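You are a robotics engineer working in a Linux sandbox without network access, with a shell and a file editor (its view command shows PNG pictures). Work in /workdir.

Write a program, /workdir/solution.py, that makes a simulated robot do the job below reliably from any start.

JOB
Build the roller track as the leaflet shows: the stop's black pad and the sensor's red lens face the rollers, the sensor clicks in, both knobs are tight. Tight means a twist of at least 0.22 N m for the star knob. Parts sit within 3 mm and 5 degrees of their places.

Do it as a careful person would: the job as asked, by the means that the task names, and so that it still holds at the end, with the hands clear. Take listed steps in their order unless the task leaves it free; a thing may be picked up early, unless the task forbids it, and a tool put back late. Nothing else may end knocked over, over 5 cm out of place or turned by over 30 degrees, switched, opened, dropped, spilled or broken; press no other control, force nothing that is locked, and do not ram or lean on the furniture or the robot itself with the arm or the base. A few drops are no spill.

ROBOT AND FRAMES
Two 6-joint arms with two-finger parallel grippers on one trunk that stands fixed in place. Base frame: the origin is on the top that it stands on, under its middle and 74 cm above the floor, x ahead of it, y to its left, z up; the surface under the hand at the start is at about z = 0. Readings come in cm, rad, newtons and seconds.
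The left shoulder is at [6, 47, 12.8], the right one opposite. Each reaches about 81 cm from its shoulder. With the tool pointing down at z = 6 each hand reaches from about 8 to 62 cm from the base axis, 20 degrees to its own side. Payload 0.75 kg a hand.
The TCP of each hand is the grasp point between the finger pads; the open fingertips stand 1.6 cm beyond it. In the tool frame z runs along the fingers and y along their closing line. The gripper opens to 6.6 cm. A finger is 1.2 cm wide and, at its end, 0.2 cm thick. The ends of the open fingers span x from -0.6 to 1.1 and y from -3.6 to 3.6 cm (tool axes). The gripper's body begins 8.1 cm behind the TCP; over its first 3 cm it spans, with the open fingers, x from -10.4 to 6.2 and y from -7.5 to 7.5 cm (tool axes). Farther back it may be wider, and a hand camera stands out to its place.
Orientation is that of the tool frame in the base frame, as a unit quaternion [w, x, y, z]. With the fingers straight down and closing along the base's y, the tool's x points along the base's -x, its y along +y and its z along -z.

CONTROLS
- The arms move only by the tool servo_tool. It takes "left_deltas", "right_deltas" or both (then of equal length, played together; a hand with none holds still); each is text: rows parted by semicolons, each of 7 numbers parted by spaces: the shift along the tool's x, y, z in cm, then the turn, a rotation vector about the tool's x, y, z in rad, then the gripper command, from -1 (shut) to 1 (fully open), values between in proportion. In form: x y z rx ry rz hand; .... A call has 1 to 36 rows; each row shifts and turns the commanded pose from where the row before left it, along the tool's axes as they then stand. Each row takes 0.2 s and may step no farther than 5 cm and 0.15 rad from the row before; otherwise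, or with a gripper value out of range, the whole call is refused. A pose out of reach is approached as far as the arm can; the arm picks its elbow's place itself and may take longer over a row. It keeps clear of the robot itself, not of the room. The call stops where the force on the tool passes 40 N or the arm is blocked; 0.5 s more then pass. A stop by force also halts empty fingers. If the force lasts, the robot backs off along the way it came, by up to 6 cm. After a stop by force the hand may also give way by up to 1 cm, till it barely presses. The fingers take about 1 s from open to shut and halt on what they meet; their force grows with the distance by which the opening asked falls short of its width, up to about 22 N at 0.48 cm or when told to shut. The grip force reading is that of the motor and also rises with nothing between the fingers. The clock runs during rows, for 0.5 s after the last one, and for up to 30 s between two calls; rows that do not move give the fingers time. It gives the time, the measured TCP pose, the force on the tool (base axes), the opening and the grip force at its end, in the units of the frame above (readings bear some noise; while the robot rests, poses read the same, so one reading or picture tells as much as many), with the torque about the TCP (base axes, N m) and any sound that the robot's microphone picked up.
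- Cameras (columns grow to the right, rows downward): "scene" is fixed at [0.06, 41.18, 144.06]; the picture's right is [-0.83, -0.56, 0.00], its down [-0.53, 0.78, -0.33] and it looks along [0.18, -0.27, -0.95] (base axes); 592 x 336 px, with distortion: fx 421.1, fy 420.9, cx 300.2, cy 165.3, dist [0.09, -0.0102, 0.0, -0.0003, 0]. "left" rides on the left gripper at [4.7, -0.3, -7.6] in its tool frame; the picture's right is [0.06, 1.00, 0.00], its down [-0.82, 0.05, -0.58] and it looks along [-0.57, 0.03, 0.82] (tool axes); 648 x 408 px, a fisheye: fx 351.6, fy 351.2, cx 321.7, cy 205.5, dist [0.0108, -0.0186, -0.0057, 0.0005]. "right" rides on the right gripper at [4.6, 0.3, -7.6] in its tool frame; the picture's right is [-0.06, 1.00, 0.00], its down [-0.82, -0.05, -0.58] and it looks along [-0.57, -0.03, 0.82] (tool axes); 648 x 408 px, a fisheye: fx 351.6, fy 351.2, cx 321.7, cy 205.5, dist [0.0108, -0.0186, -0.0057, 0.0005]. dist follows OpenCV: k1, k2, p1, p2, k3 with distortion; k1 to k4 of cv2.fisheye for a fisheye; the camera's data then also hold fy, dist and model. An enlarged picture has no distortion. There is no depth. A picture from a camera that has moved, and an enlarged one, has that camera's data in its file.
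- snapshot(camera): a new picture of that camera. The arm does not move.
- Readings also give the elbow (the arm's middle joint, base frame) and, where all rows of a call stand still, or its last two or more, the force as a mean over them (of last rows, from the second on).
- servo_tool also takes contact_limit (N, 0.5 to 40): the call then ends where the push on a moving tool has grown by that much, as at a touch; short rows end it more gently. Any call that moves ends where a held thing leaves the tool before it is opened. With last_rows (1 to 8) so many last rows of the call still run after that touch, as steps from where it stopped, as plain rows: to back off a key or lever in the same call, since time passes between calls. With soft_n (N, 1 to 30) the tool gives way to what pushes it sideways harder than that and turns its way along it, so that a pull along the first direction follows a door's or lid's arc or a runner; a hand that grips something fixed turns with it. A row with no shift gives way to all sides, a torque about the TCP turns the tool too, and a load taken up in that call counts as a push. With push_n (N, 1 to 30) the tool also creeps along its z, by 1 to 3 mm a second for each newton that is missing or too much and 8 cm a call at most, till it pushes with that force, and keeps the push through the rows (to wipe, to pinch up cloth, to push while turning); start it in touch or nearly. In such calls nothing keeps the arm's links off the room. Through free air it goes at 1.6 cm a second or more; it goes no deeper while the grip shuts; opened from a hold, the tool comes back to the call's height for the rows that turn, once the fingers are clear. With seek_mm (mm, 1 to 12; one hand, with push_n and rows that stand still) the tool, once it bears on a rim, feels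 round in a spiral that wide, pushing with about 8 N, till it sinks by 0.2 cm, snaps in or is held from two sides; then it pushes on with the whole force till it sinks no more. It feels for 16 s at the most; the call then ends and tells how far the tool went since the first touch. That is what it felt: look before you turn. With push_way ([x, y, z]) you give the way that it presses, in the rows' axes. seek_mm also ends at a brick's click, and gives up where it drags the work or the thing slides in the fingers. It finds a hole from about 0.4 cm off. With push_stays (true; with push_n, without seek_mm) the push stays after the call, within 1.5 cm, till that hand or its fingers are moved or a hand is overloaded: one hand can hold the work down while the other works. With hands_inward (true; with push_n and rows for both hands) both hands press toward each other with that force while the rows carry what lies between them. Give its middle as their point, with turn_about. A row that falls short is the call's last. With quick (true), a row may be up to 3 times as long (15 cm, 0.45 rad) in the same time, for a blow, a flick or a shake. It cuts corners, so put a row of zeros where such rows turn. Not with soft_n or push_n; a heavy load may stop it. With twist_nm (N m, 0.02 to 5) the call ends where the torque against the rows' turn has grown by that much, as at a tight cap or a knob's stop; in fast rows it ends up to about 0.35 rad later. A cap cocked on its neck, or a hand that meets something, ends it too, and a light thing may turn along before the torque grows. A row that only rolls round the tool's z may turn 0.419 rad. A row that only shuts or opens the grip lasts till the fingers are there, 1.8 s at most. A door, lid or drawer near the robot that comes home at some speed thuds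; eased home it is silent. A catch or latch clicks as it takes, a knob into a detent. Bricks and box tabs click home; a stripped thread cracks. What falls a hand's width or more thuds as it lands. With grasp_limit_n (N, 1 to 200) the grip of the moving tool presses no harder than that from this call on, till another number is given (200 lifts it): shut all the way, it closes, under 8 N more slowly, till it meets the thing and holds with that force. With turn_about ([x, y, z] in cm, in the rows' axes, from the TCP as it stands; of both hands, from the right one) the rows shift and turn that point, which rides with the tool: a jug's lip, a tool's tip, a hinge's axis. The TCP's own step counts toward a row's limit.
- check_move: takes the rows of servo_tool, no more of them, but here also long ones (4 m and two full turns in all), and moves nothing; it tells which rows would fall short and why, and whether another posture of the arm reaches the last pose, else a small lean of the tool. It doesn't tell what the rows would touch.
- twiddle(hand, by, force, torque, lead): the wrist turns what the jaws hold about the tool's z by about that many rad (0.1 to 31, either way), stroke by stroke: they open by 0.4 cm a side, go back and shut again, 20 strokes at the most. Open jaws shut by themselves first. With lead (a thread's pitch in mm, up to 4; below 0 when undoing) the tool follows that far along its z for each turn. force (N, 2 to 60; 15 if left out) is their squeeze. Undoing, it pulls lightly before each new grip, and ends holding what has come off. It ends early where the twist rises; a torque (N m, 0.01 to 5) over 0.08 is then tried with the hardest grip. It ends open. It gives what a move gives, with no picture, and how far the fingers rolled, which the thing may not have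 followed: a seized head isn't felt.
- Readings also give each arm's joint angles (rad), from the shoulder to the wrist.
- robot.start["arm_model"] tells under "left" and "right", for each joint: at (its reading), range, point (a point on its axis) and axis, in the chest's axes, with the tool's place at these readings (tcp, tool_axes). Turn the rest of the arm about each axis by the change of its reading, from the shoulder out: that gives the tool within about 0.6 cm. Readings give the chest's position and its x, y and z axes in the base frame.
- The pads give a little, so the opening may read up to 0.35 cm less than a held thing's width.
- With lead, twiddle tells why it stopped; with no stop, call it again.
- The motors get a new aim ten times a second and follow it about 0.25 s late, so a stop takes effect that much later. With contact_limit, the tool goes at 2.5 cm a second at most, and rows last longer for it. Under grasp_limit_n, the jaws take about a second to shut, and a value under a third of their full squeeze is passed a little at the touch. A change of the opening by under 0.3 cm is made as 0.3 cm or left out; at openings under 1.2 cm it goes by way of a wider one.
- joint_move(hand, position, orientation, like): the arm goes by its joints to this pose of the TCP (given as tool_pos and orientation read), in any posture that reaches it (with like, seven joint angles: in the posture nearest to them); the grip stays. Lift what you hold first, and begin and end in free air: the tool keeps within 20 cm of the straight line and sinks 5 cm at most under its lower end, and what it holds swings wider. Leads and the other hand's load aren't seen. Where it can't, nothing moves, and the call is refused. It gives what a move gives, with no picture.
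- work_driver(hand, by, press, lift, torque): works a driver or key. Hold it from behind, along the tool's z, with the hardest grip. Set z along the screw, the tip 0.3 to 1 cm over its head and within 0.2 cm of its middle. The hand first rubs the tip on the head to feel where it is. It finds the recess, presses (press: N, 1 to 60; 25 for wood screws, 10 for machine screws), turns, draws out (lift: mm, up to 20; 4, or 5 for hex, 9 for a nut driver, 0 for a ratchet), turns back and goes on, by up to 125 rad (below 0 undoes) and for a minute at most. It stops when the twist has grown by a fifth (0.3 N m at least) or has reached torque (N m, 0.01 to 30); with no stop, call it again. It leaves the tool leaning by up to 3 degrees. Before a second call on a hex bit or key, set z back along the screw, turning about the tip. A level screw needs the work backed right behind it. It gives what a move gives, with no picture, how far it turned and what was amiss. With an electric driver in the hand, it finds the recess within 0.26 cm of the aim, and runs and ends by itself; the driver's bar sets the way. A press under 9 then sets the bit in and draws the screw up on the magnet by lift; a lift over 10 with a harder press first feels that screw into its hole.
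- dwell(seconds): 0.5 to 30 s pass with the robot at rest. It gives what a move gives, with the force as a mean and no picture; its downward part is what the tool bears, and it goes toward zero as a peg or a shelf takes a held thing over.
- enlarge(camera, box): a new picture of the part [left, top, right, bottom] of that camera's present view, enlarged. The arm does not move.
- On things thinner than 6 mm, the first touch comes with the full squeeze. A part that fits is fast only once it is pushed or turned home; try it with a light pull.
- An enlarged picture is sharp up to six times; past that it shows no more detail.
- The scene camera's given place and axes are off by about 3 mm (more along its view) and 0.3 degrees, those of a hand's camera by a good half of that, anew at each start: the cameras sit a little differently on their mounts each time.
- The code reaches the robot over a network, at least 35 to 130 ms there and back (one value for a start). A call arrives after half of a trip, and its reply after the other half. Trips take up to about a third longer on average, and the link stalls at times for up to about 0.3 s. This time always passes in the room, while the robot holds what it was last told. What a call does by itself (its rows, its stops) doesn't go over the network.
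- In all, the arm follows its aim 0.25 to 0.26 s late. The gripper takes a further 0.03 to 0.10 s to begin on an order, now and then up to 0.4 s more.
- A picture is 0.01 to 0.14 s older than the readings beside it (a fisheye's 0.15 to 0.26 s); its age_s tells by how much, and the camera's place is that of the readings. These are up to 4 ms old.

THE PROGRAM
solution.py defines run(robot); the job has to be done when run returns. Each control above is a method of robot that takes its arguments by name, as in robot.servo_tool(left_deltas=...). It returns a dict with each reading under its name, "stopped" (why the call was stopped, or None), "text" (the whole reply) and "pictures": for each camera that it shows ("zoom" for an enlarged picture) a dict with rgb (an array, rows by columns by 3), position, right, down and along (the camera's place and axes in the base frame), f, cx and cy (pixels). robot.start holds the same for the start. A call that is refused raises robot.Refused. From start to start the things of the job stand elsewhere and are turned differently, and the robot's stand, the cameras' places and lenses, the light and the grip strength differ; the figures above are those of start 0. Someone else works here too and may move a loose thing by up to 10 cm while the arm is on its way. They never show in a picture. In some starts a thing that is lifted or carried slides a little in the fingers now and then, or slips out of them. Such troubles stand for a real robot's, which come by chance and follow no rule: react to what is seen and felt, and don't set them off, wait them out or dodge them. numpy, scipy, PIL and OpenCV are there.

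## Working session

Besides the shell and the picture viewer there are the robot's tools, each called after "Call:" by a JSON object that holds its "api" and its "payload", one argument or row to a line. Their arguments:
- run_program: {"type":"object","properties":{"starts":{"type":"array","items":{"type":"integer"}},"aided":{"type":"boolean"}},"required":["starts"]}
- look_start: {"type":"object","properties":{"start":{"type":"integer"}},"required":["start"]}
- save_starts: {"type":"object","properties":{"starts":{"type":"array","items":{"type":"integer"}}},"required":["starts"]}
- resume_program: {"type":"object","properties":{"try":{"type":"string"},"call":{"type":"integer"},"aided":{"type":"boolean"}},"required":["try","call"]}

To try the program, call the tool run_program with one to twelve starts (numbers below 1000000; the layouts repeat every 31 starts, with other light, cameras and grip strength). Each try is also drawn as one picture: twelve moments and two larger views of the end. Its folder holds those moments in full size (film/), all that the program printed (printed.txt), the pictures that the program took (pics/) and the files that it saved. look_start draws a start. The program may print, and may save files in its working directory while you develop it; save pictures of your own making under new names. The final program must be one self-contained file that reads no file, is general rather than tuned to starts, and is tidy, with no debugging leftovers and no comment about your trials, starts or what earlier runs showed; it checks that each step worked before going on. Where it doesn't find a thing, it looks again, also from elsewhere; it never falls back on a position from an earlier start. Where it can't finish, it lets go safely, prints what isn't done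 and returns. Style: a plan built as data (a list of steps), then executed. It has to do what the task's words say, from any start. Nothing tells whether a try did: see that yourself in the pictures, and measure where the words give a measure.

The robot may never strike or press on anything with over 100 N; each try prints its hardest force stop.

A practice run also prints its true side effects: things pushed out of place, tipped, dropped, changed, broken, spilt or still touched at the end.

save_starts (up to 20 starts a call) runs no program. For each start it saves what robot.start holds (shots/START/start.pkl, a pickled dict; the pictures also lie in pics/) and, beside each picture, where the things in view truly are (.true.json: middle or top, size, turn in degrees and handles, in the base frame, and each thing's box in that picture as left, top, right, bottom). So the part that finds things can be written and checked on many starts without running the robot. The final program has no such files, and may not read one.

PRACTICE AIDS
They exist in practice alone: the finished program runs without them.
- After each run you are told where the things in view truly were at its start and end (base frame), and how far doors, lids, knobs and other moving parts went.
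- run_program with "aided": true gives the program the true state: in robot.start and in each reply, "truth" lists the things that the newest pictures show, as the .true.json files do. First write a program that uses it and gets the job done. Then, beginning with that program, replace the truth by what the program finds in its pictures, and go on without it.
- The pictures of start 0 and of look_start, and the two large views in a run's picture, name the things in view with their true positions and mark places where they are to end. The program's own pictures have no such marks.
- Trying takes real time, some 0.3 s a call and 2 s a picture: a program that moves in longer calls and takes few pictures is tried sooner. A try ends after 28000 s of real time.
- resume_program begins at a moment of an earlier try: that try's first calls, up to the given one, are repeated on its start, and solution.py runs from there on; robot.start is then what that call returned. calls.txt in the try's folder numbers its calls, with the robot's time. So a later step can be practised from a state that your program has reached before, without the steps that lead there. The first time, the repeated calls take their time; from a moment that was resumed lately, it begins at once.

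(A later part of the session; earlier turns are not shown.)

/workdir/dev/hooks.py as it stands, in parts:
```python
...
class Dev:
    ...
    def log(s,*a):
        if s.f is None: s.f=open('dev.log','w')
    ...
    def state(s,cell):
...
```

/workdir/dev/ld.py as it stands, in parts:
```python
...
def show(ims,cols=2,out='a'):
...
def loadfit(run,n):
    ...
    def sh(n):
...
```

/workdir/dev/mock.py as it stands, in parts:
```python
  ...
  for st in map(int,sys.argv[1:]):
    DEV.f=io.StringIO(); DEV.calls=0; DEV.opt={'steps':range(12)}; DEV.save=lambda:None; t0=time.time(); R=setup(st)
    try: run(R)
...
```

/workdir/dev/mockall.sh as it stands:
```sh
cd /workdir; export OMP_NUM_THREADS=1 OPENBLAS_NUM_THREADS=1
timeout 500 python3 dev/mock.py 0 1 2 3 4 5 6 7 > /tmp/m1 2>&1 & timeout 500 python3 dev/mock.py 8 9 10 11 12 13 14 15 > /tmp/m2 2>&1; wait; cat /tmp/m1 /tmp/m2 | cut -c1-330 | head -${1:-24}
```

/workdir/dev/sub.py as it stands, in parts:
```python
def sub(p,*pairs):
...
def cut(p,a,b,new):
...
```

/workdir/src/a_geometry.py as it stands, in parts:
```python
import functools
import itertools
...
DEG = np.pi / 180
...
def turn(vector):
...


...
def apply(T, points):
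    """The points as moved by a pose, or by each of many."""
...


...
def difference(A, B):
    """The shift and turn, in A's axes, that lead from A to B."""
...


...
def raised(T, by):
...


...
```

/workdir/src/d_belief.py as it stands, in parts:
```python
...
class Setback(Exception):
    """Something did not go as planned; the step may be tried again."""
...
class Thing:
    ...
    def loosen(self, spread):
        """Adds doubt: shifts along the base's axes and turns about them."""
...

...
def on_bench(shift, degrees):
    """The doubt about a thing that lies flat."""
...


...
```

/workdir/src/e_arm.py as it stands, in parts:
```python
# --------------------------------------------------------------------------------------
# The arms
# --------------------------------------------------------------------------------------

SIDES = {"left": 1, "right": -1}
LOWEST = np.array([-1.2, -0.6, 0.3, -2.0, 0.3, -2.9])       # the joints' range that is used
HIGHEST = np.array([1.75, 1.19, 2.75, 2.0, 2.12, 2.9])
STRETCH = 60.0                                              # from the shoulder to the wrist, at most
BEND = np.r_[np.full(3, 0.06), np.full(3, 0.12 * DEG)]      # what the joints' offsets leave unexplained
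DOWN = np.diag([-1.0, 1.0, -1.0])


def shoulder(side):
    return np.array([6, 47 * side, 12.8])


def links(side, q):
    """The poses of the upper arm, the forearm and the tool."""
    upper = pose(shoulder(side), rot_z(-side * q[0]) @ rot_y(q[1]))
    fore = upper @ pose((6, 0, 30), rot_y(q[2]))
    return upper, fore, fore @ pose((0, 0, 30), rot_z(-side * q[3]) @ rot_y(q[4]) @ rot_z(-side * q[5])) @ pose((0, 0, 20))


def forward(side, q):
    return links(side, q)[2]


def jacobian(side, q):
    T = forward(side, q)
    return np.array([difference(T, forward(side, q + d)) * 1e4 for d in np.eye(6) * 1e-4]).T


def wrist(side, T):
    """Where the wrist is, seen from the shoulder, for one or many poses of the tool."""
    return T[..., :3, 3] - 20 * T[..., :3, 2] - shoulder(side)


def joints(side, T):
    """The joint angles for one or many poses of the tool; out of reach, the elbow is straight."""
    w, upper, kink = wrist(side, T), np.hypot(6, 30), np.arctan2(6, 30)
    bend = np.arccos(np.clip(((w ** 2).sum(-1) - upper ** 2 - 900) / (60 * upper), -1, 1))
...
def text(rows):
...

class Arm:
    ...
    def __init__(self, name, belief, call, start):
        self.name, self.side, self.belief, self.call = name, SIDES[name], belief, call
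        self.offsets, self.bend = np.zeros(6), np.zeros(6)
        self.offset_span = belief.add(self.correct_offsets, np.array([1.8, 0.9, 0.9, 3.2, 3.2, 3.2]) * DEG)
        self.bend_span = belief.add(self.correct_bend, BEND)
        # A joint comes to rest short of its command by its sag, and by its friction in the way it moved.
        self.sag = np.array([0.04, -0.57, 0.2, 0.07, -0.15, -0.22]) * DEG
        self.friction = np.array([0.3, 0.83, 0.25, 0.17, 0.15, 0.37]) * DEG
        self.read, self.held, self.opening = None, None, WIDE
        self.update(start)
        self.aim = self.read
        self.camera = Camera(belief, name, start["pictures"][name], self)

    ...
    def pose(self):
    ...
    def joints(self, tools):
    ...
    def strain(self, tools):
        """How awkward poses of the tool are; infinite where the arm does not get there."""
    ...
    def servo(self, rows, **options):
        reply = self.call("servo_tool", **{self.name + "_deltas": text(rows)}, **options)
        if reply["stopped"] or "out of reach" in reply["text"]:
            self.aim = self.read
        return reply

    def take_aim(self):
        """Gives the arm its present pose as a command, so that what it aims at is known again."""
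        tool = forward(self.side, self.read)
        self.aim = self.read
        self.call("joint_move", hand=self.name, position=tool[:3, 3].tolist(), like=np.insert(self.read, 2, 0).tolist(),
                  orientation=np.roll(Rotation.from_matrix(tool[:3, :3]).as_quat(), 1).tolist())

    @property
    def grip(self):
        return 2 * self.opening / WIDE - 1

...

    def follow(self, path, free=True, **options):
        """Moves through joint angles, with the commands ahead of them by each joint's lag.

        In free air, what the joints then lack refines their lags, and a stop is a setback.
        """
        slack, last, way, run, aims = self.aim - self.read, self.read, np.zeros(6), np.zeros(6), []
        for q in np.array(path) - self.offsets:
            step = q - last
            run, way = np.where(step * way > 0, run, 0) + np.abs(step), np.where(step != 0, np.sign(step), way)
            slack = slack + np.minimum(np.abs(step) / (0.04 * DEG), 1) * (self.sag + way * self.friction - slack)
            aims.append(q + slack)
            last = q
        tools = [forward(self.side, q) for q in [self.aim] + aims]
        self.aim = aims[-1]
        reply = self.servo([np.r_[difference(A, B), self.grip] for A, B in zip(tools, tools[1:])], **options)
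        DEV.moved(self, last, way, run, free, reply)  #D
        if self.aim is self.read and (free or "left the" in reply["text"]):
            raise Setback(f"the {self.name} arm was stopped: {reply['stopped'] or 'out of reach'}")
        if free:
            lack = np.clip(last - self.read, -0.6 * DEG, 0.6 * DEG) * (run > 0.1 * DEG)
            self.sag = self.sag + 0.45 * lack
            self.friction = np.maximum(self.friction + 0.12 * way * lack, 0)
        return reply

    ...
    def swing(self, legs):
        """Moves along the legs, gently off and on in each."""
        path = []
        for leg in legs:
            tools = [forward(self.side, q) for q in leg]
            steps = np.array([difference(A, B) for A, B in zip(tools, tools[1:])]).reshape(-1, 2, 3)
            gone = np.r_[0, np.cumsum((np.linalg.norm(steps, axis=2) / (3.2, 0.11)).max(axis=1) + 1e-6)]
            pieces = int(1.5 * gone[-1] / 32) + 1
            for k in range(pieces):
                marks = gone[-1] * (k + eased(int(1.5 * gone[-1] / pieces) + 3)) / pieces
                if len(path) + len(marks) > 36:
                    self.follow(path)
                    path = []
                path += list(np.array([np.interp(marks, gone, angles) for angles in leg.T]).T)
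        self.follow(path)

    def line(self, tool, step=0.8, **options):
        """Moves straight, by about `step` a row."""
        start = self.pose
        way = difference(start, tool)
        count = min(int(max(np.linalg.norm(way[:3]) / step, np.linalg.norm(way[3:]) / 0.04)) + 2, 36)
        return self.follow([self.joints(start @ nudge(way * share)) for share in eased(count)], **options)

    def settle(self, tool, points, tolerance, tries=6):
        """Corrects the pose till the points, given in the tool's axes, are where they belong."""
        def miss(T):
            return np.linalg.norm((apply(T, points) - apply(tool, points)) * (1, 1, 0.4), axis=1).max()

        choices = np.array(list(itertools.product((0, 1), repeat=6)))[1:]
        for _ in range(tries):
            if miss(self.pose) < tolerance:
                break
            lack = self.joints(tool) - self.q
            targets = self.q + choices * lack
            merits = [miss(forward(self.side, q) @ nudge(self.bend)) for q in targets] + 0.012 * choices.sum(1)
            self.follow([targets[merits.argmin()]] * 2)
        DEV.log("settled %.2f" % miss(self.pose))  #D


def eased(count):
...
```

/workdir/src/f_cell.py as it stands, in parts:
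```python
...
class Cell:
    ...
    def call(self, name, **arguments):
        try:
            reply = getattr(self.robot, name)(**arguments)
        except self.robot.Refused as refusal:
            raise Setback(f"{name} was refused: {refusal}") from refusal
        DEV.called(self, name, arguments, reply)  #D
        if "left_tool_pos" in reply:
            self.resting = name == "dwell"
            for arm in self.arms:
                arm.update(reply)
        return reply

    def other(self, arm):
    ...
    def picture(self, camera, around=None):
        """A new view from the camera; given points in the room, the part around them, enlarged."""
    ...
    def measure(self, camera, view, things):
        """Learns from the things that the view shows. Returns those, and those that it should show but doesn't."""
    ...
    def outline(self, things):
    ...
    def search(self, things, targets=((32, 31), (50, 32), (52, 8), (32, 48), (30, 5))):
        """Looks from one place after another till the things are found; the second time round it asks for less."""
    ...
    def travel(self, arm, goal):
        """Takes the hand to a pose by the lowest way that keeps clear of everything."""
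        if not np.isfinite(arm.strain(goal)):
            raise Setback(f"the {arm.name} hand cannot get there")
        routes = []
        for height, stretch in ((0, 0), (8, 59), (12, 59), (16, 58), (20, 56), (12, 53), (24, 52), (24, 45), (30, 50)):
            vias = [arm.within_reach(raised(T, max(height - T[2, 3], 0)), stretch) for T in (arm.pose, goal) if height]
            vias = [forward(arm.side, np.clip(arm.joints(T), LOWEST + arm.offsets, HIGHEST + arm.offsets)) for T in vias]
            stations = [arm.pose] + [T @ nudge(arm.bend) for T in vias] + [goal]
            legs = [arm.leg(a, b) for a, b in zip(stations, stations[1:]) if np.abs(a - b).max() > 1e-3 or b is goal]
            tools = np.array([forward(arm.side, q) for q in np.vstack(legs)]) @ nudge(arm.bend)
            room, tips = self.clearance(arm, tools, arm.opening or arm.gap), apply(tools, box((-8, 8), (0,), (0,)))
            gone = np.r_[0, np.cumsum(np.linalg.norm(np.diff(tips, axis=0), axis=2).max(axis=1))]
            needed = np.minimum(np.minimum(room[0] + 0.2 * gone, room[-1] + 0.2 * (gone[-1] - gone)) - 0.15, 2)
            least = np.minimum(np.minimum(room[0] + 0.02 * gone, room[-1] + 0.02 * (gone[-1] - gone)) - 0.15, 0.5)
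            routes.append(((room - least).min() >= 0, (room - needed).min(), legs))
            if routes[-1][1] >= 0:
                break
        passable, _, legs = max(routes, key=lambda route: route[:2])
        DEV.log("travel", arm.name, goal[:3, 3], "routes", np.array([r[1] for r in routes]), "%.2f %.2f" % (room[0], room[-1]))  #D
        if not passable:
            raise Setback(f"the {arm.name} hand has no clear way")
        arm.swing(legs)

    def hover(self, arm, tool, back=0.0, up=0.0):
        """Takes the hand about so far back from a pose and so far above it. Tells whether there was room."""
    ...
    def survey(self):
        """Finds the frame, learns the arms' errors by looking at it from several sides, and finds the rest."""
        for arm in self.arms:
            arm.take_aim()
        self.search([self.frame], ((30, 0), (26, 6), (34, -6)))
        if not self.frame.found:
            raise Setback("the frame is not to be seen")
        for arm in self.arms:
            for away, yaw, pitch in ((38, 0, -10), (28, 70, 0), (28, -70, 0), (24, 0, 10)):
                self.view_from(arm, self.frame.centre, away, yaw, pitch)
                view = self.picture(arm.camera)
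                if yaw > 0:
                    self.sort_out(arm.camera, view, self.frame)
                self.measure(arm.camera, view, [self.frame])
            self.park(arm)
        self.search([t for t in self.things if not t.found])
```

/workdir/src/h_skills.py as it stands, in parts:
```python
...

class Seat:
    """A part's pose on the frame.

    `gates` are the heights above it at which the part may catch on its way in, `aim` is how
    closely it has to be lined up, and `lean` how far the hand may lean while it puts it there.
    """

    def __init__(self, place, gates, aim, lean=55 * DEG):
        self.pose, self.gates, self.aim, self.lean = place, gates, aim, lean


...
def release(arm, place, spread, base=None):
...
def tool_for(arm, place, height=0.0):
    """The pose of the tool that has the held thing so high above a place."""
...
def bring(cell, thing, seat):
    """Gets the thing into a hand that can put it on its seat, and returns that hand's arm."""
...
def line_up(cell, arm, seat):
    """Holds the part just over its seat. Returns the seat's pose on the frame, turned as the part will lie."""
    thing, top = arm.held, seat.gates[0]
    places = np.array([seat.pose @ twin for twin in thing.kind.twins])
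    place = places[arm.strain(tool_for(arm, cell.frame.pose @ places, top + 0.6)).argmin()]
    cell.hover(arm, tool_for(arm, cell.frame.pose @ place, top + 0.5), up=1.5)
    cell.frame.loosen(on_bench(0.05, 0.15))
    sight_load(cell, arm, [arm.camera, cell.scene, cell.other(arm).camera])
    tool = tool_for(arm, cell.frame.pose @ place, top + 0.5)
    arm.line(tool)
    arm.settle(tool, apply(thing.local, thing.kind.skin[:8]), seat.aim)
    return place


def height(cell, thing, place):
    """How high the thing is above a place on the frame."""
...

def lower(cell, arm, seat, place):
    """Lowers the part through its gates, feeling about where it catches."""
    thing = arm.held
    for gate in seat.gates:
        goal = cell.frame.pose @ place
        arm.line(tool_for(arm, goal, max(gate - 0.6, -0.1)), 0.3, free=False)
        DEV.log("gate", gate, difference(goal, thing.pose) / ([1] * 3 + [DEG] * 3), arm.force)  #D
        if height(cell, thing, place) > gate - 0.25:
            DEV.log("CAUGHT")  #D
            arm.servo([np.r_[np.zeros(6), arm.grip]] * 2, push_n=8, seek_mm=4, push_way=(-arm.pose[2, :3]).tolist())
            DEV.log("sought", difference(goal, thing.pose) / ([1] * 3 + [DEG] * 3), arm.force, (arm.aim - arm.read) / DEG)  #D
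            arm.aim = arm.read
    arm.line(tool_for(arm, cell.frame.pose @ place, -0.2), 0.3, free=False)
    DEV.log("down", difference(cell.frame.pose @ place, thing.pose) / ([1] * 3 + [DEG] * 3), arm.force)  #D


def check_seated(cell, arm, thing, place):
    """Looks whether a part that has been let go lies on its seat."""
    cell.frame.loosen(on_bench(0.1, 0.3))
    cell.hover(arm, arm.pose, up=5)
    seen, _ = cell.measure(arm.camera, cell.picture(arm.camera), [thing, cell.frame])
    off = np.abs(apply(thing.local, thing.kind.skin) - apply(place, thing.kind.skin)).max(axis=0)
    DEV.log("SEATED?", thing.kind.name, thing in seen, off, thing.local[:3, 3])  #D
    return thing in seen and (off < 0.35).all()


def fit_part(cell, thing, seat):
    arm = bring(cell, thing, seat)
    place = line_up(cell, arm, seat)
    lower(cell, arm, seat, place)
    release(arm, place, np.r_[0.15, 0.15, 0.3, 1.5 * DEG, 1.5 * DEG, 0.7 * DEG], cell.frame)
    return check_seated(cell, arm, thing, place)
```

Call:
{"api": "resume_program", "payload": {
  "try": "014_start3",
  "call": 178,
  "aided": true
}}

```text
start 3: the program ran to its end; ended at 539 s after 11 calls; force stops 0; side effects: none; picture: runs/016_start3/film.png
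truly, at the start (base frame, cm): track frame middle [33.4, 2.1, 3.2], turned -91.0 degrees; steel roller middle [36.9, 36.5, 2.2], turned -96.0 degrees; steel roller middle [31.7, -19.2, 2.2], turned -88.0 degrees; steel roller middle [35.8, 25.3, 2.2], turned -96.0 degrees; steel roller middle [32.1, -30.4, 2.2], turned -88.0 degrees; brake roller middle [36.4, 30.9, 2.2], turned -96.0 degrees; brake roller middle [31.9, -24.8, 2.2], turned -88.0 degrees; end stop middle [34.6, -47.3, 2.5], turned -83.0 degrees; guide rail middle [54.3, 26.2, 0.8], turned -85.0 degrees; guide rail middle [54.5, -7.2, 0.8], turned -95.0 degrees; star knob middle [37.5, 51.8, 1.3], turned -20.0 degrees; star knob middle [62.7, 37.5, 1.3], turned 93.0 degrees; photo sensor middle [56.2, -29.4, 1.0], turned 133.0 degrees; roller cradle middle [31.9, -24.9, 1.3], turned -88.0 degrees; roller cradle middle [36.3, 30.8, 1.3], turned -96.0 degrees; leaflet middle [68.7, -2.6, 13.3], turned -92.0 degrees
truly, at the end (base frame, cm): track frame middle [33.3, 2.2, 3.2], turned -91.0 degrees; steel roller middle [36.9, 36.5, 2.2], turned -96.0 degrees; steel roller middle [31.7, -19.2, 2.2], turned -88.0 degrees; steel roller middle [35.8, 25.3, 2.2], turned -96.0 degrees; steel roller middle [32.1, -30.4, 2.2], turned -88.0 degrees; brake roller middle [36.4, 30.9, 2.2], turned -96.0 degrees; brake roller middle [31.9, -24.8, 2.2], turned -88.0 degrees; end stop middle [34.6, -47.3, 2.5], turned -83.0 degrees; guide rail middle [20.6, 4.7, 4.9], turned -91.0 degrees; guide rail middle [43.3, 4.3, 4.9], turned -91.0 degrees; star knob middle [20.6, 4.7, 6.9], turned 172.0 degrees; star knob middle [39.9, 11.9, 1.3], turned -62.0 degrees; photo sensor middle [56.2, -29.4, 1.0], turned 133.0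 degrees; roller cradle middle [31.9, -24.9, 1.3], turned -88.0 degrees; roller cradle middle [36.3, 30.8, 1.3], turned -96.0 degrees
start 316.5 [21.03, 5.68, 9.01] [-0.015, 0.277, 0.961, 0.004] F [0.1, 1.7, 10.5] T [-0.4, 0.02, 0.07] gap 3.25 q [1.213, 0.36, 0.0, 1.545, 0.021, 1.264, 0.644]
    ["left joints allow a turn about the tool's z of: [3.665, -2.269]", 'the left tool went since the first touch: [-0.24, 0.14, -0.15]']
       {'name': 'star knob', 'centre': [20.6, 4.7, 7.6], 'size': [3.4, 3.4, 2.5], 'yaw': -93.0, 'tilt': 0, 'foot_top_z': [6.3, 8.9]}
tw 56 374.9 [21.15, 5.57, 8.86] [-0.031, 0.562, 0.827, 0.01] F [-0.6, 2.6, -0.6] T [0.05, -0.01, 0.03] gap 6.55 q [1.211, 0.391, 0.0, 1.501, 0.021, 1.312, 0.012]
    ['fingers rolled: 10.001', 'strokes: 6']
       {'name': 'star knob', 'centre': [20.6, 4.7, 7.4], 'size': [3.4, 3.4, 2.5], 'yaw': 59.0, 'tilt': 0, 'foot_top_z': [6.2, 8.7]}
tw 51 426.5 [21.12, 5.54, 8.4] [-0.032, 0.811, 0.584, 0.0] F [0.6, -0.9, -0.2] T [0.1, -0.02, 0.03] gap 6.6 q [1.213, 0.394, 0.0, 1.511, 0.017, 1.297, -0.686]
    ['fingers rolled: 10.001', 'strokes: 5']
       {'name': 'star knob', 'centre': [20.6, 4.7, 7.2], 'size': [3.4, 3.4, 2.5], 'yaw': -152.0, 'tilt': 0, 'foot_top_z': [6.0, 8.5]}
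tw 62 485.0 [21.08, 5.72, 8.15] [-0.025, 0.987, -0.159, -0.026] F [-0.5, 3.0, -1.2] T [-0.05, 0.0, 0.04] gap 5.0 q [1.211, 0.396, 0.0, 1.518, 0.021, 1.295, -2.258]
    ['fingers rolled: 10.001', 'strokes: 7']
       {'name': 'star knob', 'centre': [20.6, 4.7, 7.0], 'size': [3.4, 3.4, 2.5], 'yaw': -2.0, 'tilt': 0, 'foot_top_z': [5.8, 8.3]}
tw 44 537.0 [21.29, 5.37, 8.51] [-0.021, 0.442, 0.897, 0.012] F [-0.8, 1.6, -0.6] T [-0.09, -0.03, -0.03] gap 6.58 q [1.215, 0.393, 0.0, 1.511, 0.01, 1.286, 0.293]
    ['fingers rolled: 3.665', 'strokes: 4', 'stopped: the twist at the wrist rose to the torque asked for']
       {'name': 'star knob', 'centre': [20.6, 4.7, 6.9], 'size': [3.4, 3.4, 2.5], 'yaw': 172.0, 'tilt': 0, 'foot_top_z': [5.7, 8.2]}
up 539.3 [21.3, 5.36, 11.51] [-0.031, 0.44, 0.897, 0.022] F [0.2, 0.4, -1.8] T [-0.1, 0.01, -0.05] gap 4.97 q [1.213, 0.38, 0.0, 1.426, 0.01, 1.41, 0.3]
    ["left joints allow a turn about the tool's z of: [3.316, -2.618]"]
       {'name': 'star knob', 'centre': [20.6, 4.7, 6.9], 'size': [3.4, 3.4, 2.5], 'yaw': 172.0, 'tilt': 0, 'foot_top_z': [5.7, 8.2]}
```

```bash
cd /workdir && cat runs/016_start3/printed.txt | cut -c1-420
```

```text
start 316.5 [21.03, 5.68, 9.01] [-0.015, 0.277, 0.961, 0.004] F [0.1, 1.7, 10.5] T [-0.4, 0.02, 0.07] gap 3.25 q [1.213, 0.36, 0.0, 1.545, 0.021, 1.264, 0.644]
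    ["left joints allow a turn about the tool's z of: [3.665, -2.269]", 'the left tool went since the first touch: [-0.24, 0.14, -0.15]']
       {'name': 'star knob', 'centre': [20.6, 4.7, 7.6], 'size': [3.4, 3.4, 2.5], 'yaw': -93.0, 'tilt': 0, 'foot_top_z': [6.3, 8.9]}
tw 56 374.9 [21.15, 5.57, 8.86] [-0.031, 0.562, 0.827, 0.01] F [-0.6, 2.6, -0.6] T [0.05, -0.01, 0.03] gap 6.55 q [1.211, 0.391, 0.0, 1.501, 0.021, 1.312, 0.012]
    ['fingers rolled: 10.001', 'strokes: 6']
       {'name': 'star knob', 'centre': [20.6, 4.7, 7.4], 'size': [3.4, 3.4, 2.5], 'yaw': 59.0, 'tilt': 0, 'foot_top_z': [6.2, 8.7]}
tw 51 426.5 [21.12, 5.54, 8.4] [-0.032, 0.811, 0.584, 0.0] F [0.6, -0.9, -0.2] T [0.1, -0.02, 0.03] gap 6.6 q [1.213, 0.394, 0.0, 1.511, 0.017, 1.297, -0.686]
    ['fingers rolled: 10.001', 'strokes: 5']
       {'name': 'star knob', 'centre': [20.6, 4.7, 7.2], 'size': [3.4, 3.4, 2.5], 'yaw': -152.0, 'tilt': 0, 'foot_top_z': [6.0, 8.5]}
tw 62 485.0 [21.08, 5.72, 8.15] [-0.025, 0.987, -0.159, -0.026] F [-0.5, 3.0, -1.2] T [-0.05, 0.0, 0.04] gap 5.0 q [1.211, 0.396, 0.0, 1.518, 0.021, 1.295, -2.258]
    ['fingers rolled: 10.001', 'strokes: 7']
       {'name': 'star knob', 'centre': [20.6, 4.7, 7.0], 'size': [3.4, 3.4, 2.5], 'yaw': -2.0, 'tilt': 0, 'foot_top_z': [5.8, 8.3]}
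tw 44 537.0 [21.29, 5.37, 8.51] [-0.021, 0.442, 0.897, 0.012] F [-0.8, 1.6, -0.6] T [-0.09, -0.03, -0.03] gap 6.58 q [1.215, 0.393, 0.0, 1.511, 0.01, 1.286, 0.293]
    ['fingers rolled: 3.665', 'strokes: 4', 'stopped: the twist at the wrist rose to the torque asked for']
       {'name': 'star knob', 'centre': [20.6, 4.7, 6.9], 'size': [3.4, 3.4, 2.5], 'yaw': 172.0, 'tilt': 0, 'foot_top_z': [5.7, 8.2]}
up 539.3 [21.3, 5.36, 11.51] [-0.031, 0.44, 0.897, 0.022] F [0.2, 0.4, -1.8] T [-0.1, 0.01, -0.05] gap 4.97 q [1.213, 0.38, 0.0, 1.426, 0.01, 1.41, 0.3]
    ["left joints allow a turn about the tool's z of: [3.316, -2.618]"]
       {'name': 'star knob', 'centre': [20.6, 4.7, 6.9], 'size': [3.4, 3.4, 2.5], 'yaw': 172.0, 'tilt': 0, 'foot_top_z': [5.7, 8.2]}
```

```bash
cd /workdir && python3 - <<'E'
exec(open('/workdir/dev/ld.py').read())
a=loadfit('014',43).view.rgb[70:150,345:425]; b=loadfit('014',48).view.rgb[130:230,235:335]; c=loadfit('014',60).view.rgb[50:210,250:410]; d=loadfit('014',62).view.rgb[110:290,220:400]
show([cv2.resize((255*(x/255.)**.6).astype(np.uint8),(480,480),interpolation=cv2.INTER_CUBIC) for x in (a,b,c,d)],2)
E
```

```text
(no output)
```

View /workdir/pics/a.png

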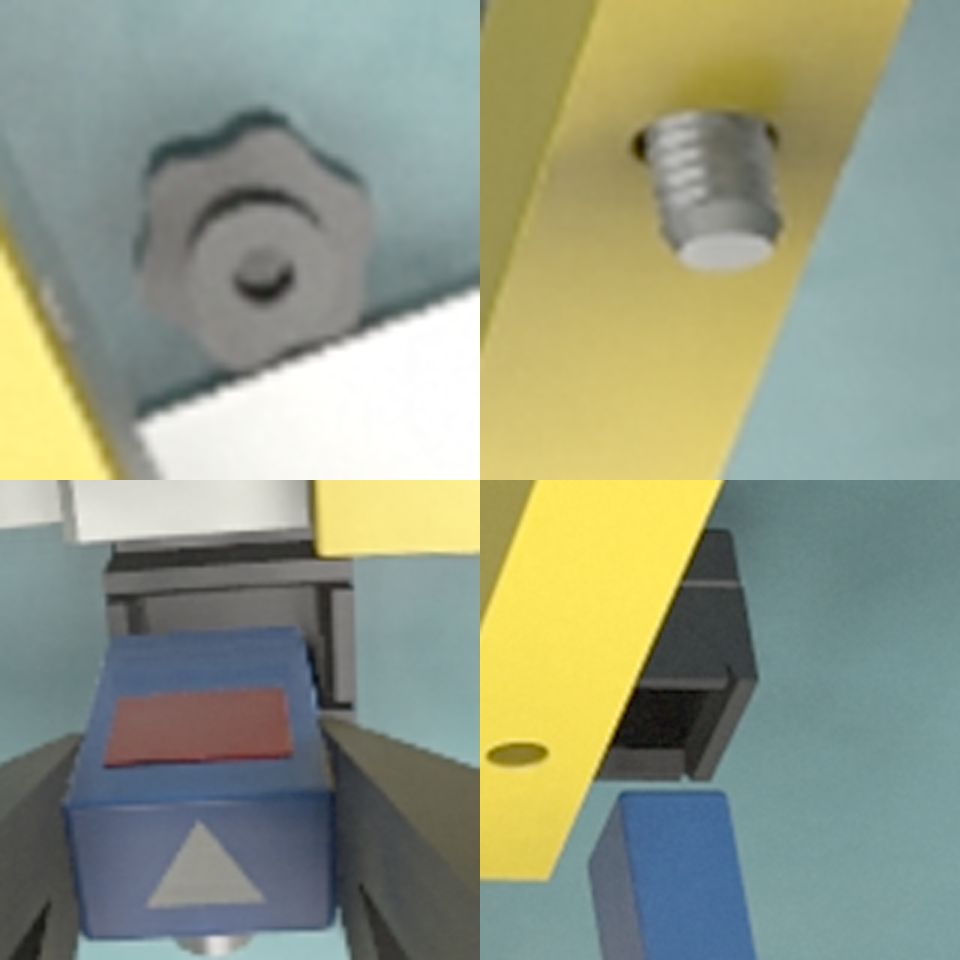

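```bash
cd /workdir && python3 - <<'E'
exec(open('dev/sub.py').read())
# --- arm: known aim
sub('src/e_arm.py',
'''        self.aim = self.read
        self.camera''','''        self.aim, self.aim_known = self.read, False
        self.camera''',
'''        reply = self.call("servo_tool", **{self.name + "_deltas": text(rows)}, **options)
        if reply["stopped"] or "out of reach" in reply["text"]:
            self.aim = self.read
        return reply
''','''        reply = self.call("servo_tool", **{self.name + "_deltas": text(rows)}, **options)
        reply["cut short"] = reply["stopped"] or "out of reach" in reply["text"] and "out of reach"
        if reply["cut short"] or options:
            self.lose_aim()
        return reply

    def lose_aim(self):
        """After a stop, or a motion that the robot steered by itself, the command can only be guessed."""
        self.aim, self.aim_known = self.read + self.sag, False

    def press(self, force, **options):
        """Pushes straight down."""
        way = (-self.pose[2, :3]).round(4).tolist()
        return self.servo([np.r_[np.zeros(6), self.grip]] * (2 if options else 20), push_n=force, push_way=way, **options)
''',
'''        self.aim = self.read
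        self.call("joint_move"''','''        self.aim, self.aim_known = self.read, True
        self.call("joint_move"''',
'''    def follow(self, path, free=True, **options):''','''    def follow(self, path, free=True):''',
'''for A, B in zip(tools, tools[1:])], **options)''','''for A, B in zip(tools, tools[1:])])''',
'''        if self.aim is self.read and (free or "left the" in reply["text"]):
            raise Setback(f"the {self.name} arm was stopped: {reply['stopped'] or 'out of reach'}")
        if free:
''','''        if self.held and self.gap < 0.5:
            raise Setback(f"the {self.held.kind.name} has slipped out")
        if free and reply["cut short"]:
            raise Setback(f"the {self.name} arm was stopped: {reply['cut short']}")
        if free and self.aim_known:
''',
'''    def line(self, tool, step=0.8, **options):''','''    def line(self, tool, step=0.8, free=True):''',
'''for share in eased(count)], **options)''','''for share in eased(count)], free)

    def roll(self, angle):
        """Turns the hand about its axis; whatever push there is stays."""
        self.follow(self.q - np.outer(np.linspace(0, angle, int(abs(angle) / 0.13) + 2)[1:], np.eye(6)[5] * self.side), free=False)''',
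'''    def settle(self, tool, points, tolerance, tries=6):''','''    def settle(self, tool, points, tolerance, tries=6):''')
sub('src/f_cell.py','''            raise Setback(f"the {arm.name} hand cannot get there")
        routes''','''            raise Setback(f"the {arm.name} hand cannot get there")
        if not arm.aim_known:
            arm.take_aim()
        routes''','''        for arm in self.arms:
            arm.take_aim()
        self.search([self.frame]''','''        self.search([self.frame]''')
sub('src/h_skills.py','''    closely it has to be lined up, and `lean` how far the hand may lean while it puts it there.
    """

    def __init__(self, place, gates, aim, lean=55 * DEG):
        self.pose, self.gates, self.aim, self.lean = place, gates, aim, lean
''','''    closely it has to be lined up, `lean` how far the hand may lean while it puts it there, and
    `roll` how far the hand has to be free to turn.
    """

    def __init__(self, place, gates, aim, lean=55 * DEG, roll=0.0):
        self.pose, self.gates, self.aim, self.lean, self.roll = place, gates, aim, lean, roll
''','''    place = places[arm.strain(tool_for(arm, cell.frame.pose @ places, top + 0.6)).argmin()]
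''','''    tools = tool_for(arm, cell.frame.pose @ places, top + 0.6)
    place = places[(arm.strain(tools) + 100 * (arm.side * arm.joints(tools)[:, 5] < seat.roll - 2.75)).argmin()]
''')
cut('src/h_skills.py','def lower(',None,'''def lower(cell, arm, seat, place):
    """Lowers the part through its gates, feeling about where it catches."""
    thing = arm.held
    for gate in seat.gates:
        goal = cell.frame.pose @ place
        if height(cell, thing, place) > gate - 0.25:
            arm.line(tool_for(arm, goal, max(gate - 0.7, -0.1)), 0.3, free=False)
        DEV.log("gate", gate, difference(goal, thing.pose) / ([1] * 3 + [DEG] * 3), arm.force)  #D
        if height(cell, thing, place) > gate - 0.25:
            DEV.log("CAUGHT")  #D
            arm.press(8, seek_mm=3)
            DEV.log("sought", difference(goal, thing.pose) / ([1] * 3 + [DEG] * 3), arm.force)  #D
        if height(cell, thing, place) > gate - 0.25:
            raise Setback(f"the {thing.kind.name} does not go in")


def check_seated(cell, arm, thing, place):
    """Looks whether a part that has been let go lies on its seat."""
    cell.frame.loosen(on_bench(0.1, 0.3))
    cell.hover(arm, arm.pose, up=5)
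    seen, _ = cell.measure(arm.camera, cell.picture(arm.camera), [thing, cell.frame])
    off = np.abs(apply(thing.local, thing.kind.skin) - apply(place, thing.kind.skin)).max(axis=0)
    DEV.log("SEATED?", thing.kind.name, thing in seen, off, thing.local[:3, 3])  #D
    return thing in seen and (off < (0.35, 0.35, 0.45)).all()


def lay_in(cell, arm, seat):
    place = line_up(cell, arm, seat)
    lower(cell, arm, seat, place)
    if arm.aim_known:
        arm.line(tool_for(arm, cell.frame.pose @ place, -0.2), 0.3, free=False)
    DEV.log("down", difference(cell.frame.pose @ place, arm.held.pose) / ([1] * 3 + [DEG] * 3), arm.force)  #D
    return place


def click_in(cell, arm, seat):
    place = line_up(cell, arm, seat)
    lower(cell, arm, seat, place)
    for force in (18, 24, 30):
        reply = arm.press(force)
        DEV.log("pressed", force, difference(cell.frame.pose @ place, arm.held.pose) / ([1] * 3 + [DEG] * 3), arm.force)  #D
        if "click" in reply["text"]:
            return place
    raise Setback(f"the {arm.held.kind.name} does not click in")


def start_thread(cell, arm, seat, place):
    """Sets the knob on the stud and turns it. Tells whether a light pull finds it fast; if not, takes it off again."""
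    thing, goal = arm.held, cell.frame.pose @ place
    arm.line(tool_for(arm, goal, seat.gates[0] - 0.45), 0.3, free=False)
    DEV.log("touch", difference(goal, thing.pose) / ([1] * 3 + [DEG] * 3), arm.force)  #D
    arm.roll(seat.roll)
    DEV.log("turned", difference(goal, thing.pose) / ([1] * 3 + [DEG] * 3), arm.force)  #D
    low = arm.pose
    arm.line(raised(low, 0.5), 0.3, free=False)
    rise = arm.pose[2, 3] - low[2, 3]
    DEV.log("pulled", difference(goal, thing.pose) / ([1] * 3 + [DEG] * 3), arm.force, "rise %.2f" % rise)  #D
    DEV.peek(cell, arm)  #D
    arm.line(raised(low, -0.1), 0.3, free=False)
    if rise > 0.25:
        arm.roll(-seat.roll)
        arm.line(raised(arm.pose, 1.2), 0.3, free=False)
    return rise <= 0.25


def screw_on(cell, arm, seat):
    for _ in range(6):
        place = line_up(cell, arm, seat)
        if start_thread(cell, arm, seat, place):
            break
    else:
        raise Setback("the knob does not take to its thread")
    for _ in range(4):
        reply = cell.call("twiddle", hand=arm.name, by=20, lead=PITCH, torque=TIGHT)
        arm.lose_aim()
        if reply["stopped"]:
            break
    return place


def fit_part(cell, thing, seat, skill):
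    arm = bring(cell, thing, seat)
    place = skill(cell, arm, seat)
    release(arm, place, np.r_[0.15, 0.15, 0.3, 1.5 * DEG, 1.5 * DEG, 0.7 * DEG], cell.frame)
    return check_seated(cell, arm, thing, place)
''')
sub('src/h_skills.py','''

class Seat:''','''PITCH = 1.25        # of the studs, in mm
TIGHT = 0.35        # the twist given to the knobs, in N m


class Seat:''')
open('src/z_plan.py','w').write('''# --------------------------------------------------------------------------------------
# The plan, in the leaflet's order
# --------------------------------------------------------------------------------------

Step = collections.namedtuple("Step", "name kind skill seat")

PLAN = [
    *[Step(f"{kind.name} in slot {k + 1}", kind, lay_in, Seat(pose((SLOTS[k], 0, 3.4)), [1.05], 0.15))
      for k, kind in enumerate([STEEL] * 4 + [BRAKE] * 2)],
    Step("end stop in its slot", STOP, lay_in, Seat(pose((16.3, 0, 1.45)), [2.65, 1.15], 0.09)),
    Step("sensor clicked in", SENSOR, click_in, Seat(pose((13.7, 14.1, 1.6)), [1.9], 0.09)),
    *[Step(f"guide rail {k + 1} on its pins", GUIDE, lay_in, Seat(pose((0, y, SIDE_TOP)), [2.32, 1.21], 0.08))
      for k, y in enumerate((SIDE_Y, -SIDE_Y))],
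    *[Step(f"star knob {k + 1} tight", KNOB, screw_on, Seat(pose((0, y, 5.67)), [0.75], 0.06, lean=8 * DEG, roll=4.2))
      for k, y in enumerate((SIDE_Y, -SIDE_Y))],
]


def run(robot):
    cell = DEV.restore(robot)
    try:
        if not cell:
            cell = Cell(robot)
            cell.survey()
        DEV.state(cell)
        for k in DEV.opt["steps"]:
            name, kind, skill, seat = PLAN[k]
            for attempt in range(3):
                free = [t for t in cell.things if t.kind is kind and t.found and t.base is not cell.frame]
                thing = min(free, key=lambda t: np.linalg.norm(t.centre - (cell.frame.pose @ seat.pose)[:3, 3]) * (t.base not in cell.arms))
                DEV.log("==== STEP", k, kind.name)
                DEV.checkpoint(cell)
                try:
                    fit_part(cell, thing, seat, skill)
                    break
                except Setback as setback:
                    DEV.log("SETBACK", setback)
    finally:
        DEV.state(cell)
''')
sub('src/a_geometry.py','import functools','import collections\nimport functools')
sub('src/h_skills.py','''    thing, top = arm.held, seat.gates[0]
''','''    thing, top = arm.held, seat.gates[0]
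    DEV.checkpoint(cell)  #D
''')
open('dev/hooks.py','a').write('''    def _names(s): return {id(v):k for k,v in s.G.items() if isinstance(v,(s.G['Kind'],s.G['Shape'])) or isinstance(v,type) and v.__module__==s.G['Kind'].__module__}
    def checkpoint(s,cell):
        if s.opt.get('mock'): return
        N=s._names(); N[id(cell.robot)]='robot'
        class P(pickle.Pickler):
            def persistent_id(p,o): return N.get(id(o))
            def reducer_override(p,o):
                if isinstance(o,s.G['View']): return (object.__new__,(type(o),),{k:v for k,v in o.__dict__.items() if k not in('rgb','image')})
                if id(type(o)) in N and not isinstance(o,(type,tuple)): return (object.__new__,(type(o),),o.__dict__)
                return NotImplemented
        os.makedirs('cp',exist_ok=True); P(open('cp/%d.pkl'%s.calls,'wb')).dump(cell)
    def restore(s,robot):
        if 'resume' not in s.opt: return None
        import glob
        run,call=s.opt['resume']
        class U(pickle.Unpickler):
            def persistent_load(p,n): return robot if n=='robot' else s.G[n]
        s.calls=call; cell=U(open(glob.glob('/workdir/runs/%03d_*/cp/%d.pkl'%(run,call))[0],'rb')).load(); return cell
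    def peek(s,cell,arm):
        if s.opt.get('mock') or not s.opt.get('peek'): return
        cell.picture(cell.other(arm).camera,cell.outline([arm.held]))
        tr=s.truth['things'] if isinstance(s.truth,dict) and 'things' in s.truth else s.truth
        s.log('PEEK',[(x['name'],x['centre'],x['yaw'],x['tilt']) for x in tr or [] if x['name'] in('star knob','guide rail','track frame','photo sensor') and x['centre'][2]>2])
''')
sub('dev/mock.py',"DEV.opt={'steps':range(12)}","DEV.opt={'steps':range(12),'mock':1}")
E
python3 dev/build.py 'steps=[7,8,9,10,11]' peek=1
```

```text
1714 lines
```

Call:
{"api": "run_program", "payload": {
  "starts": [3,4,12],
  "aided": true
}}

```text
start 3: the program ran to its end; ended at 725 s after 279 calls; force stops 0; side effects: none; picture: runs/017_start3/film.png
truly, at the start (base frame, cm): track frame middle [33.4, 2.1, 3.2], turned -91.0 degrees; steel roller middle [36.9, 36.5, 2.2], turned -96.0 degrees; steel roller middle [31.7, -19.2, 2.2], turned -88.0 degrees; steel roller middle [35.8, 25.3, 2.2], turned -96.0 degrees; steel roller middle [32.1, -30.4, 2.2], turned -88.0 degrees; brake roller middle [36.4, 30.9, 2.2], turned -96.0 degrees; brake roller middle [31.9, -24.8, 2.2], turned -88.0 degrees; end stop middle [34.6, -47.3, 2.5], turned -83.0 degrees; guide rail middle [54.3, 26.2, 0.8], turned -85.0 degrees; guide rail middle [54.5, -7.2, 0.8], turned -95.0 degrees; star knob middle [37.5, 51.8, 1.3], turned -20.0 degrees; star knob middle [62.7, 37.5, 1.3], turned 93.0 degrees; photo sensor middle [56.2, -29.4, 1.0], turned 133.0 degrees; roller cradle middle [31.9, -24.9, 1.3], turned -88.0 degrees; roller cradle middle [36.3, 30.8, 1.3], turned -96.0 degrees; leaflet middle [68.7, -2.6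, 13.3], turned -92.0 degrees
truly, at the end (base frame, cm): track frame middle [33.0, 1.9, 3.2], turned -93.0 degrees; steel roller middle [36.9, 36.5, 2.2], turned -96.0 degrees; steel roller middle [31.7, -19.2, 2.2], turned -88.0 degrees; steel roller middle [35.8, 25.3, 2.2], turned -96.0 degrees; steel roller middle [32.1, -30.4, 2.2], turned -88.0 degrees; brake roller middle [36.4, 30.9, 2.2], turned -96.0 degrees; brake roller middle [31.9, -24.8, 2.2], turned -88.0 degrees; end stop middle [34.6, -47.3, 2.5], turned -83.0 degrees; guide rail middle [20.4, 4.8, 4.9], turned -92.0 degrees; guide rail middle [43.1, 3.8, 4.9], turned -93.0 degrees; star knob middle [20.3, 4.7, 6.9], turned -67.0 degrees; star knob middle [62.7, 37.5, 1.3], turned 93.0 degrees; photo sensor middle [45.5, -10.1, 4.3], turned -92.0 degrees; roller cradle middle [31.9, -24.9, 1.3], turned -88.0 degrees; roller cradle middle [36.3, 30.8, 1.3], turned -96.0 degrees

start 4: the program ran to its end; ended at 1288 s after 422 calls; force stops 0; side effects: none; picture: runs/017_start4/film.png
truly, at the start (base frame, cm): track frame middle [27.4, -6.7, 3.2], turned -162.0 degrees; steel roller middle [23.0, 27.3, 2.2], turned -90.0 degrees; steel roller middle [35.2, -31.7, 2.2], turned -83.0 degrees; steel roller middle [22.9, 16.1, 2.2], turned -90.0 degrees; steel roller middle [36.5, -42.9, 2.2], turned -83.0 degrees; brake roller middle [22.9, 21.7, 2.2], turned -90.0 degrees; brake roller middle [35.8, -37.3, 2.2], turned -83.0 degrees; end stop middle [30.6, -55.2, 2.5], turned 78.0 degrees; guide rail middle [54.0, 15.2, 0.8], turned -86.0 degrees; guide rail middle [53.3, -24.8, 0.8], turned -85.0 degrees; star knob middle [48.6, 42.8, 1.3], turned 67.0 degrees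; star knob middle [38.5, 41.8, 1.3], turned 121.0 degrees; photo sensor middle [64.5, -35.4, 1.0], turned -84.0 degrees; roller cradle middle [35.8, -37.4, 1.3], turned -83.0 degrees; roller cradle middle [22.9, 21.6, 1.3], turned -90.0 degrees
truly, at the end (base frame, cm): track frame middle [27.2, -6.7, 3.2], turned -163.0 degrees; steel roller middle [23.0, 27.3, 2.2], turned -90.0 degrees; steel roller middle [35.2, -31.7, 2.2], turned -83.0 degrees; steel roller middle [22.9, 16.1, 2.2], turned -90.0 degrees; steel roller middle [36.5, -42.9, 2.2], turned -83.0 degrees; brake roller middle [22.9, 21.7, 2.2], turned -90.0 degrees; brake roller middle [35.8, -37.3, 2.2], turned -83.0 degrees; end stop middle [30.6, -55.2, 2.5], turned 78.0 degrees; guide rail middle [25.6, 6.2, 4.9], turned -163.0 degrees; guide rail middle [32.3, -15.6, 4.9], turned 17.0 degrees; star knob middle [25.6, 6.2, 6.9], turned 70.0 degrees; star knob middle [32.3, -15.6, 7.1], turned 118.0 degrees; photo sensor middle [64.5, -35.4, 1.0], turned -84.0 degrees; roller cradle middle [22.9, 21.6, 1.3], turned -90.0 degrees; roller cradle middle [35.8, -37.4, 1.3], turned -83.0 degrees; leaflet middle [68.6, -6.4, 13.3], turned -93.0 degrees

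start 12: the program ran to its end; ended at 972 s after 287 calls; force stops 0; side effects: none; picture: runs/017_start12/film.png
truly, at the start (base frame, cm): track frame middle [26.1, -8.4, 3.2], turned -5.0 degrees; steel roller middle [27.9, 26.9, 2.2], turned -86.0 degrees; steel roller middle [32.4, -29.7, 2.2], turned -82.0 degrees; steel roller middle [28.7, 15.8, 2.2], turned -86.0 degrees; steel roller middle [34.0, -40.8, 2.2], turned -82.0 degrees; brake roller middle [28.3, 21.4, 2.2], turned -86.0 degrees; brake roller middle [33.2, -35.3, 2.2], turned -82.0 degrees; end stop middle [30.0, -51.0, 2.5], turned -74.0 degrees; guide rail middle [51.2, 11.7, 0.8], turned -73.0 degrees; guide rail middle [55.7, -19.2, 0.8], turned -88.0 degrees; star knob middle [25.0, 40.6, 1.3], turned 118.0 degrees; star knob middle [43.8, 34.4, 1.3], turned 25.0 degrees; photo sensor middle [53.7, -43.6, 1.0], turned 22.0 degrees; roller cradle middle [33.2, -35.3, 1.3], turned -82.0 degrees; roller cradle middle [28.3, 21.3, 1.3], turned -86.0 degrees; leaflet middle [69.2, -11.5, 13.3], turned -90.0 degrees
truly, at the end (base frame, cm): track frame middle [25.9, -8.8, 3.2], turned -7.0 degrees; steel roller middle [27.9, 26.9, 2.2], turned -86.0 degrees; steel roller middle [32.4, -29.7, 2.2], turned -82.0 degrees; steel roller middle [28.7, 15.8, 2.2], turned -86.0 degrees; steel roller middle [34.0, -40.8, 2.2], turned -82.0 degrees; brake roller middle [28.3, 21.4, 2.2], turned -86.0 degrees; brake roller middle [33.2, -35.3, 2.2], turned -82.0 degrees; end stop middle [30.0, -51.0, 2.5], turned -74.0 degrees; guide rail middle [51.1, 20.0, 0.8], turned -72.0 degrees; guide rail middle [22.0, -21.2, 4.9], turned -7.0 degrees; star knob middle [22.0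, -21.2, 6.9], turned 78.0 degrees; star knob middle [24.9, 1.4, 7.1], turned 80.0 degrees; photo sensor middle [38.9, 2.7, 4.3], turned -7.0 degrees; roller cradle middle [33.2, -35.3, 1.3], turned -82.0 degrees; roller cradle middle [28.3, 21.3, 1.3], turned -86.0 degrees
```

```bash
cd /workdir; cat > dev/lg.sh <<'E'
#!/bin/bash
# lg.sh RUN [pattern] [width]
for d in /workdir/runs/$1*; do echo "## $d"; grep -E "${2:-STEP|GRIP|gate|down|SEATED|CAUGHT|sought|>>|SETB|real|pressed|touch|turned|pulled|PEEK|NOT F}" $d/dev.log | sed -E "s/'push_way': \[[^]]*\]//; s/\|stopped in row.*//; s/; the commanded pose is now the measured one//; s/left joints allow.*//" | cut -c1-${3:-210}; done
E
chmod +x dev/lg.sh; dev/lg.sh 017_start3
```

```text
## /workdir/runs/017_start3
47|79 real 127s cpu 23s pics 23
47|79 ==== STEP 7 sensor
58|128 GRIP sensor 2.08 [-0.01  0.02  0.12 -0.27 -0.19  0.16]
84|184 GRIP sensor 2.08 [ 0.06  0.04  0.07  0.23 -0.04  0.06]
107|222 GRIP sensor 2.08 [ 0.1  -0.04  0.1   0.01  0.24  0.53]
120|241 gate 1.9 [-0.   -0.04  1.39  0.05 -0.01  0.22] [-1.  -2.7  1.1]
121|246   >> servo_tool {'push_n': 18, } None heard: snap
121|246 pressed 18 [-0.04  0.07  0.57  0.76  0.71  0.16] [-4.6 -4.4 18.7]
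122|250 pressed 24 [-0.06  0.09  0.56  0.97  0.9   0.28] [-10.2  -7.1  25.9]
123|255 pressed 30 [-0.06  0.2   0.34  1.32  1.23  0.21] [-7.5 -7.3 32.1]
123|255 SETBACK the sensor does not click in
123|255 ==== STEP 7 sensor
137|269 gate 1.9 [ 0.04 -0.17  0.87 -0.51 -0.27  0.17] [ 5.6  5.1 -5.6]
138|273 pressed 18 [ 0.03 -0.06  0.58  0.25  0.44 -0.12] [-1.4  0.5 13.1]
139|278 pressed 24 [ 0.   -0.03  0.57  0.72  0.85 -0.23] [-4.6 -1.3 16.9]
140|282 pressed 30 [-0.   -0.01  0.57  0.93  1.03 -0.28] [-8.5 -5.8 21.9]
140|282 SETBACK the sensor does not click in
140|282 ==== STEP 7 sensor
153|294 gate 1.9 [ 0.3  -0.86  1.61 -1.17 -0.51  0.41] [-4.2 -1.1 -8.7]
154|299 pressed 18 [ 0.25 -0.56  0.62 -0.2   0.46 -0.49] [-1.3  2.5  8.1]
155|304 pressed 24 [ 0.24 -0.55  0.61  0.02  0.83 -0.59] [-1.1  1.8 16.1]
156|308 pressed 30 [ 0.22 -0.53  0.6   0.31  1.27 -0.65] [-5.4 -1.  22.5]
156|308 SETBACK the sensor does not click in
156|308 ==== STEP 8 guide rail
167|336 SETBACK the frame is not where it was
167|336 ==== STEP 8 guide rail
178|363 GRIP guide rail 1.95 [0.03 0.02 0.08 0.05 0.12 0.32]
193|382 gate 2.32 [-0.05 -0.06  1.55 -0.04 -0.1  -0.1 ] [1.9 1.6 2.3]
194|383 gate 1.21 [ 0.02 -0.07  0.76 -0.18 -0.13 -0.18] [ 0.6 -0.4  1.5]
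195|385 down [ 0.01 -0.05  0.03 -0.25 -0.19 -0.27] [ 0.2 -0.7  3.1]
202|393 SEATED? guide rail True [0.07 0.08 0.31] [-0.06 11.38  4.27]
202|393 ==== STEP 9 guide rail
214|419 GRIP guide rail 1.95 [-0.01 -0.05  0.1   0.15  0.11 -0.16]
229|441 gate 2.32 [-0.    0.08  1.83 -0.04  0.25 -0.28] [ 1.2 -2.4  0.9]
230|443 gate 1.21 [-0.01  0.01  0.65  0.    0.31  0.12] [ 1.1 -3.7  1.4]
231|444 down [-0.02 -0.    0.07 -0.1   0.45  0.18] [-0.1 -1.3  4. ]
238|452 SEATED? guide rail True [0.06 0.05 0.15] [ -0.06 -11.35   4.18]
238|452 ==== STEP 10 star knob
238|452 SETBACK no way is seen to bring the star knob to its place
238|452 ==== STEP 10 star knob
238|452 SETBACK no way is seen to bring the star knob to its place
238|452 ==== STEP 10 star knob
238|452 SETBACK no way is seen to bring the star knob to its place
238|452 ==== STEP 11 star knob
248|470 GRIP star knob 3.25 [-0.09  0.04  0.02 -0.11 -0.16  0.23]
263|491 touch [-0.01 -0.02  0.71 -0.01  0.07 -0.25] [ 1.  -0.4 11.4]
264|499 turned [ -0.06  -0.07   0.59  -0.8    0.77 119.2 ] [0.7 2.1 9.1]
265|500 pulled [ -0.05  -0.06   0.59  -0.83   0.72 119.02] [  0.1   0.4 -11.4] rise -0.00
267|501 PEEK [('track frame', [33.2, 1.8, 3.2], -92.0, 0), ('guide rail', [20.5, 4.5, 4.9], -92.0, 0), ('guide rail', [43.2, 3.8, 4.9], -92.0, 0), ('star knob', [20.4, 4.5, 7.5], 147.0, 0), ('photo sensor', [45
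269|562   >> twiddle {'hand': 'left', 'by': 20, 'lead': 1.25, 'torque': 0.35} None fingers rolled: 6.475|strokes: 6
270|626   >> twiddle {'hand': 'left', 'by': 20, 'lead': 1.25, 'torque': 0.35} None fingers rolled: 10.489|strokes: 6
271|690   >> twiddle {'hand': 'left', 'by': 20, 'lead': 1.25, 'torque': 0.35} None fingers rolled: 9.425|strokes: 4
272|717   >> twiddle {'hand': 'left', 'by': 20, 'lead': 1.25, 'torque': 0.35} the twist at the wrist rose to the torque asked for fingers rolled: 2.426|strokes: 3|stopped: the twist at the wrist rose to the tor
279|725 SEATED? star knob False [0. 0. 0.] [  0.   -11.39   5.67]
279|725 real 779s cpu 61s pics 64
```

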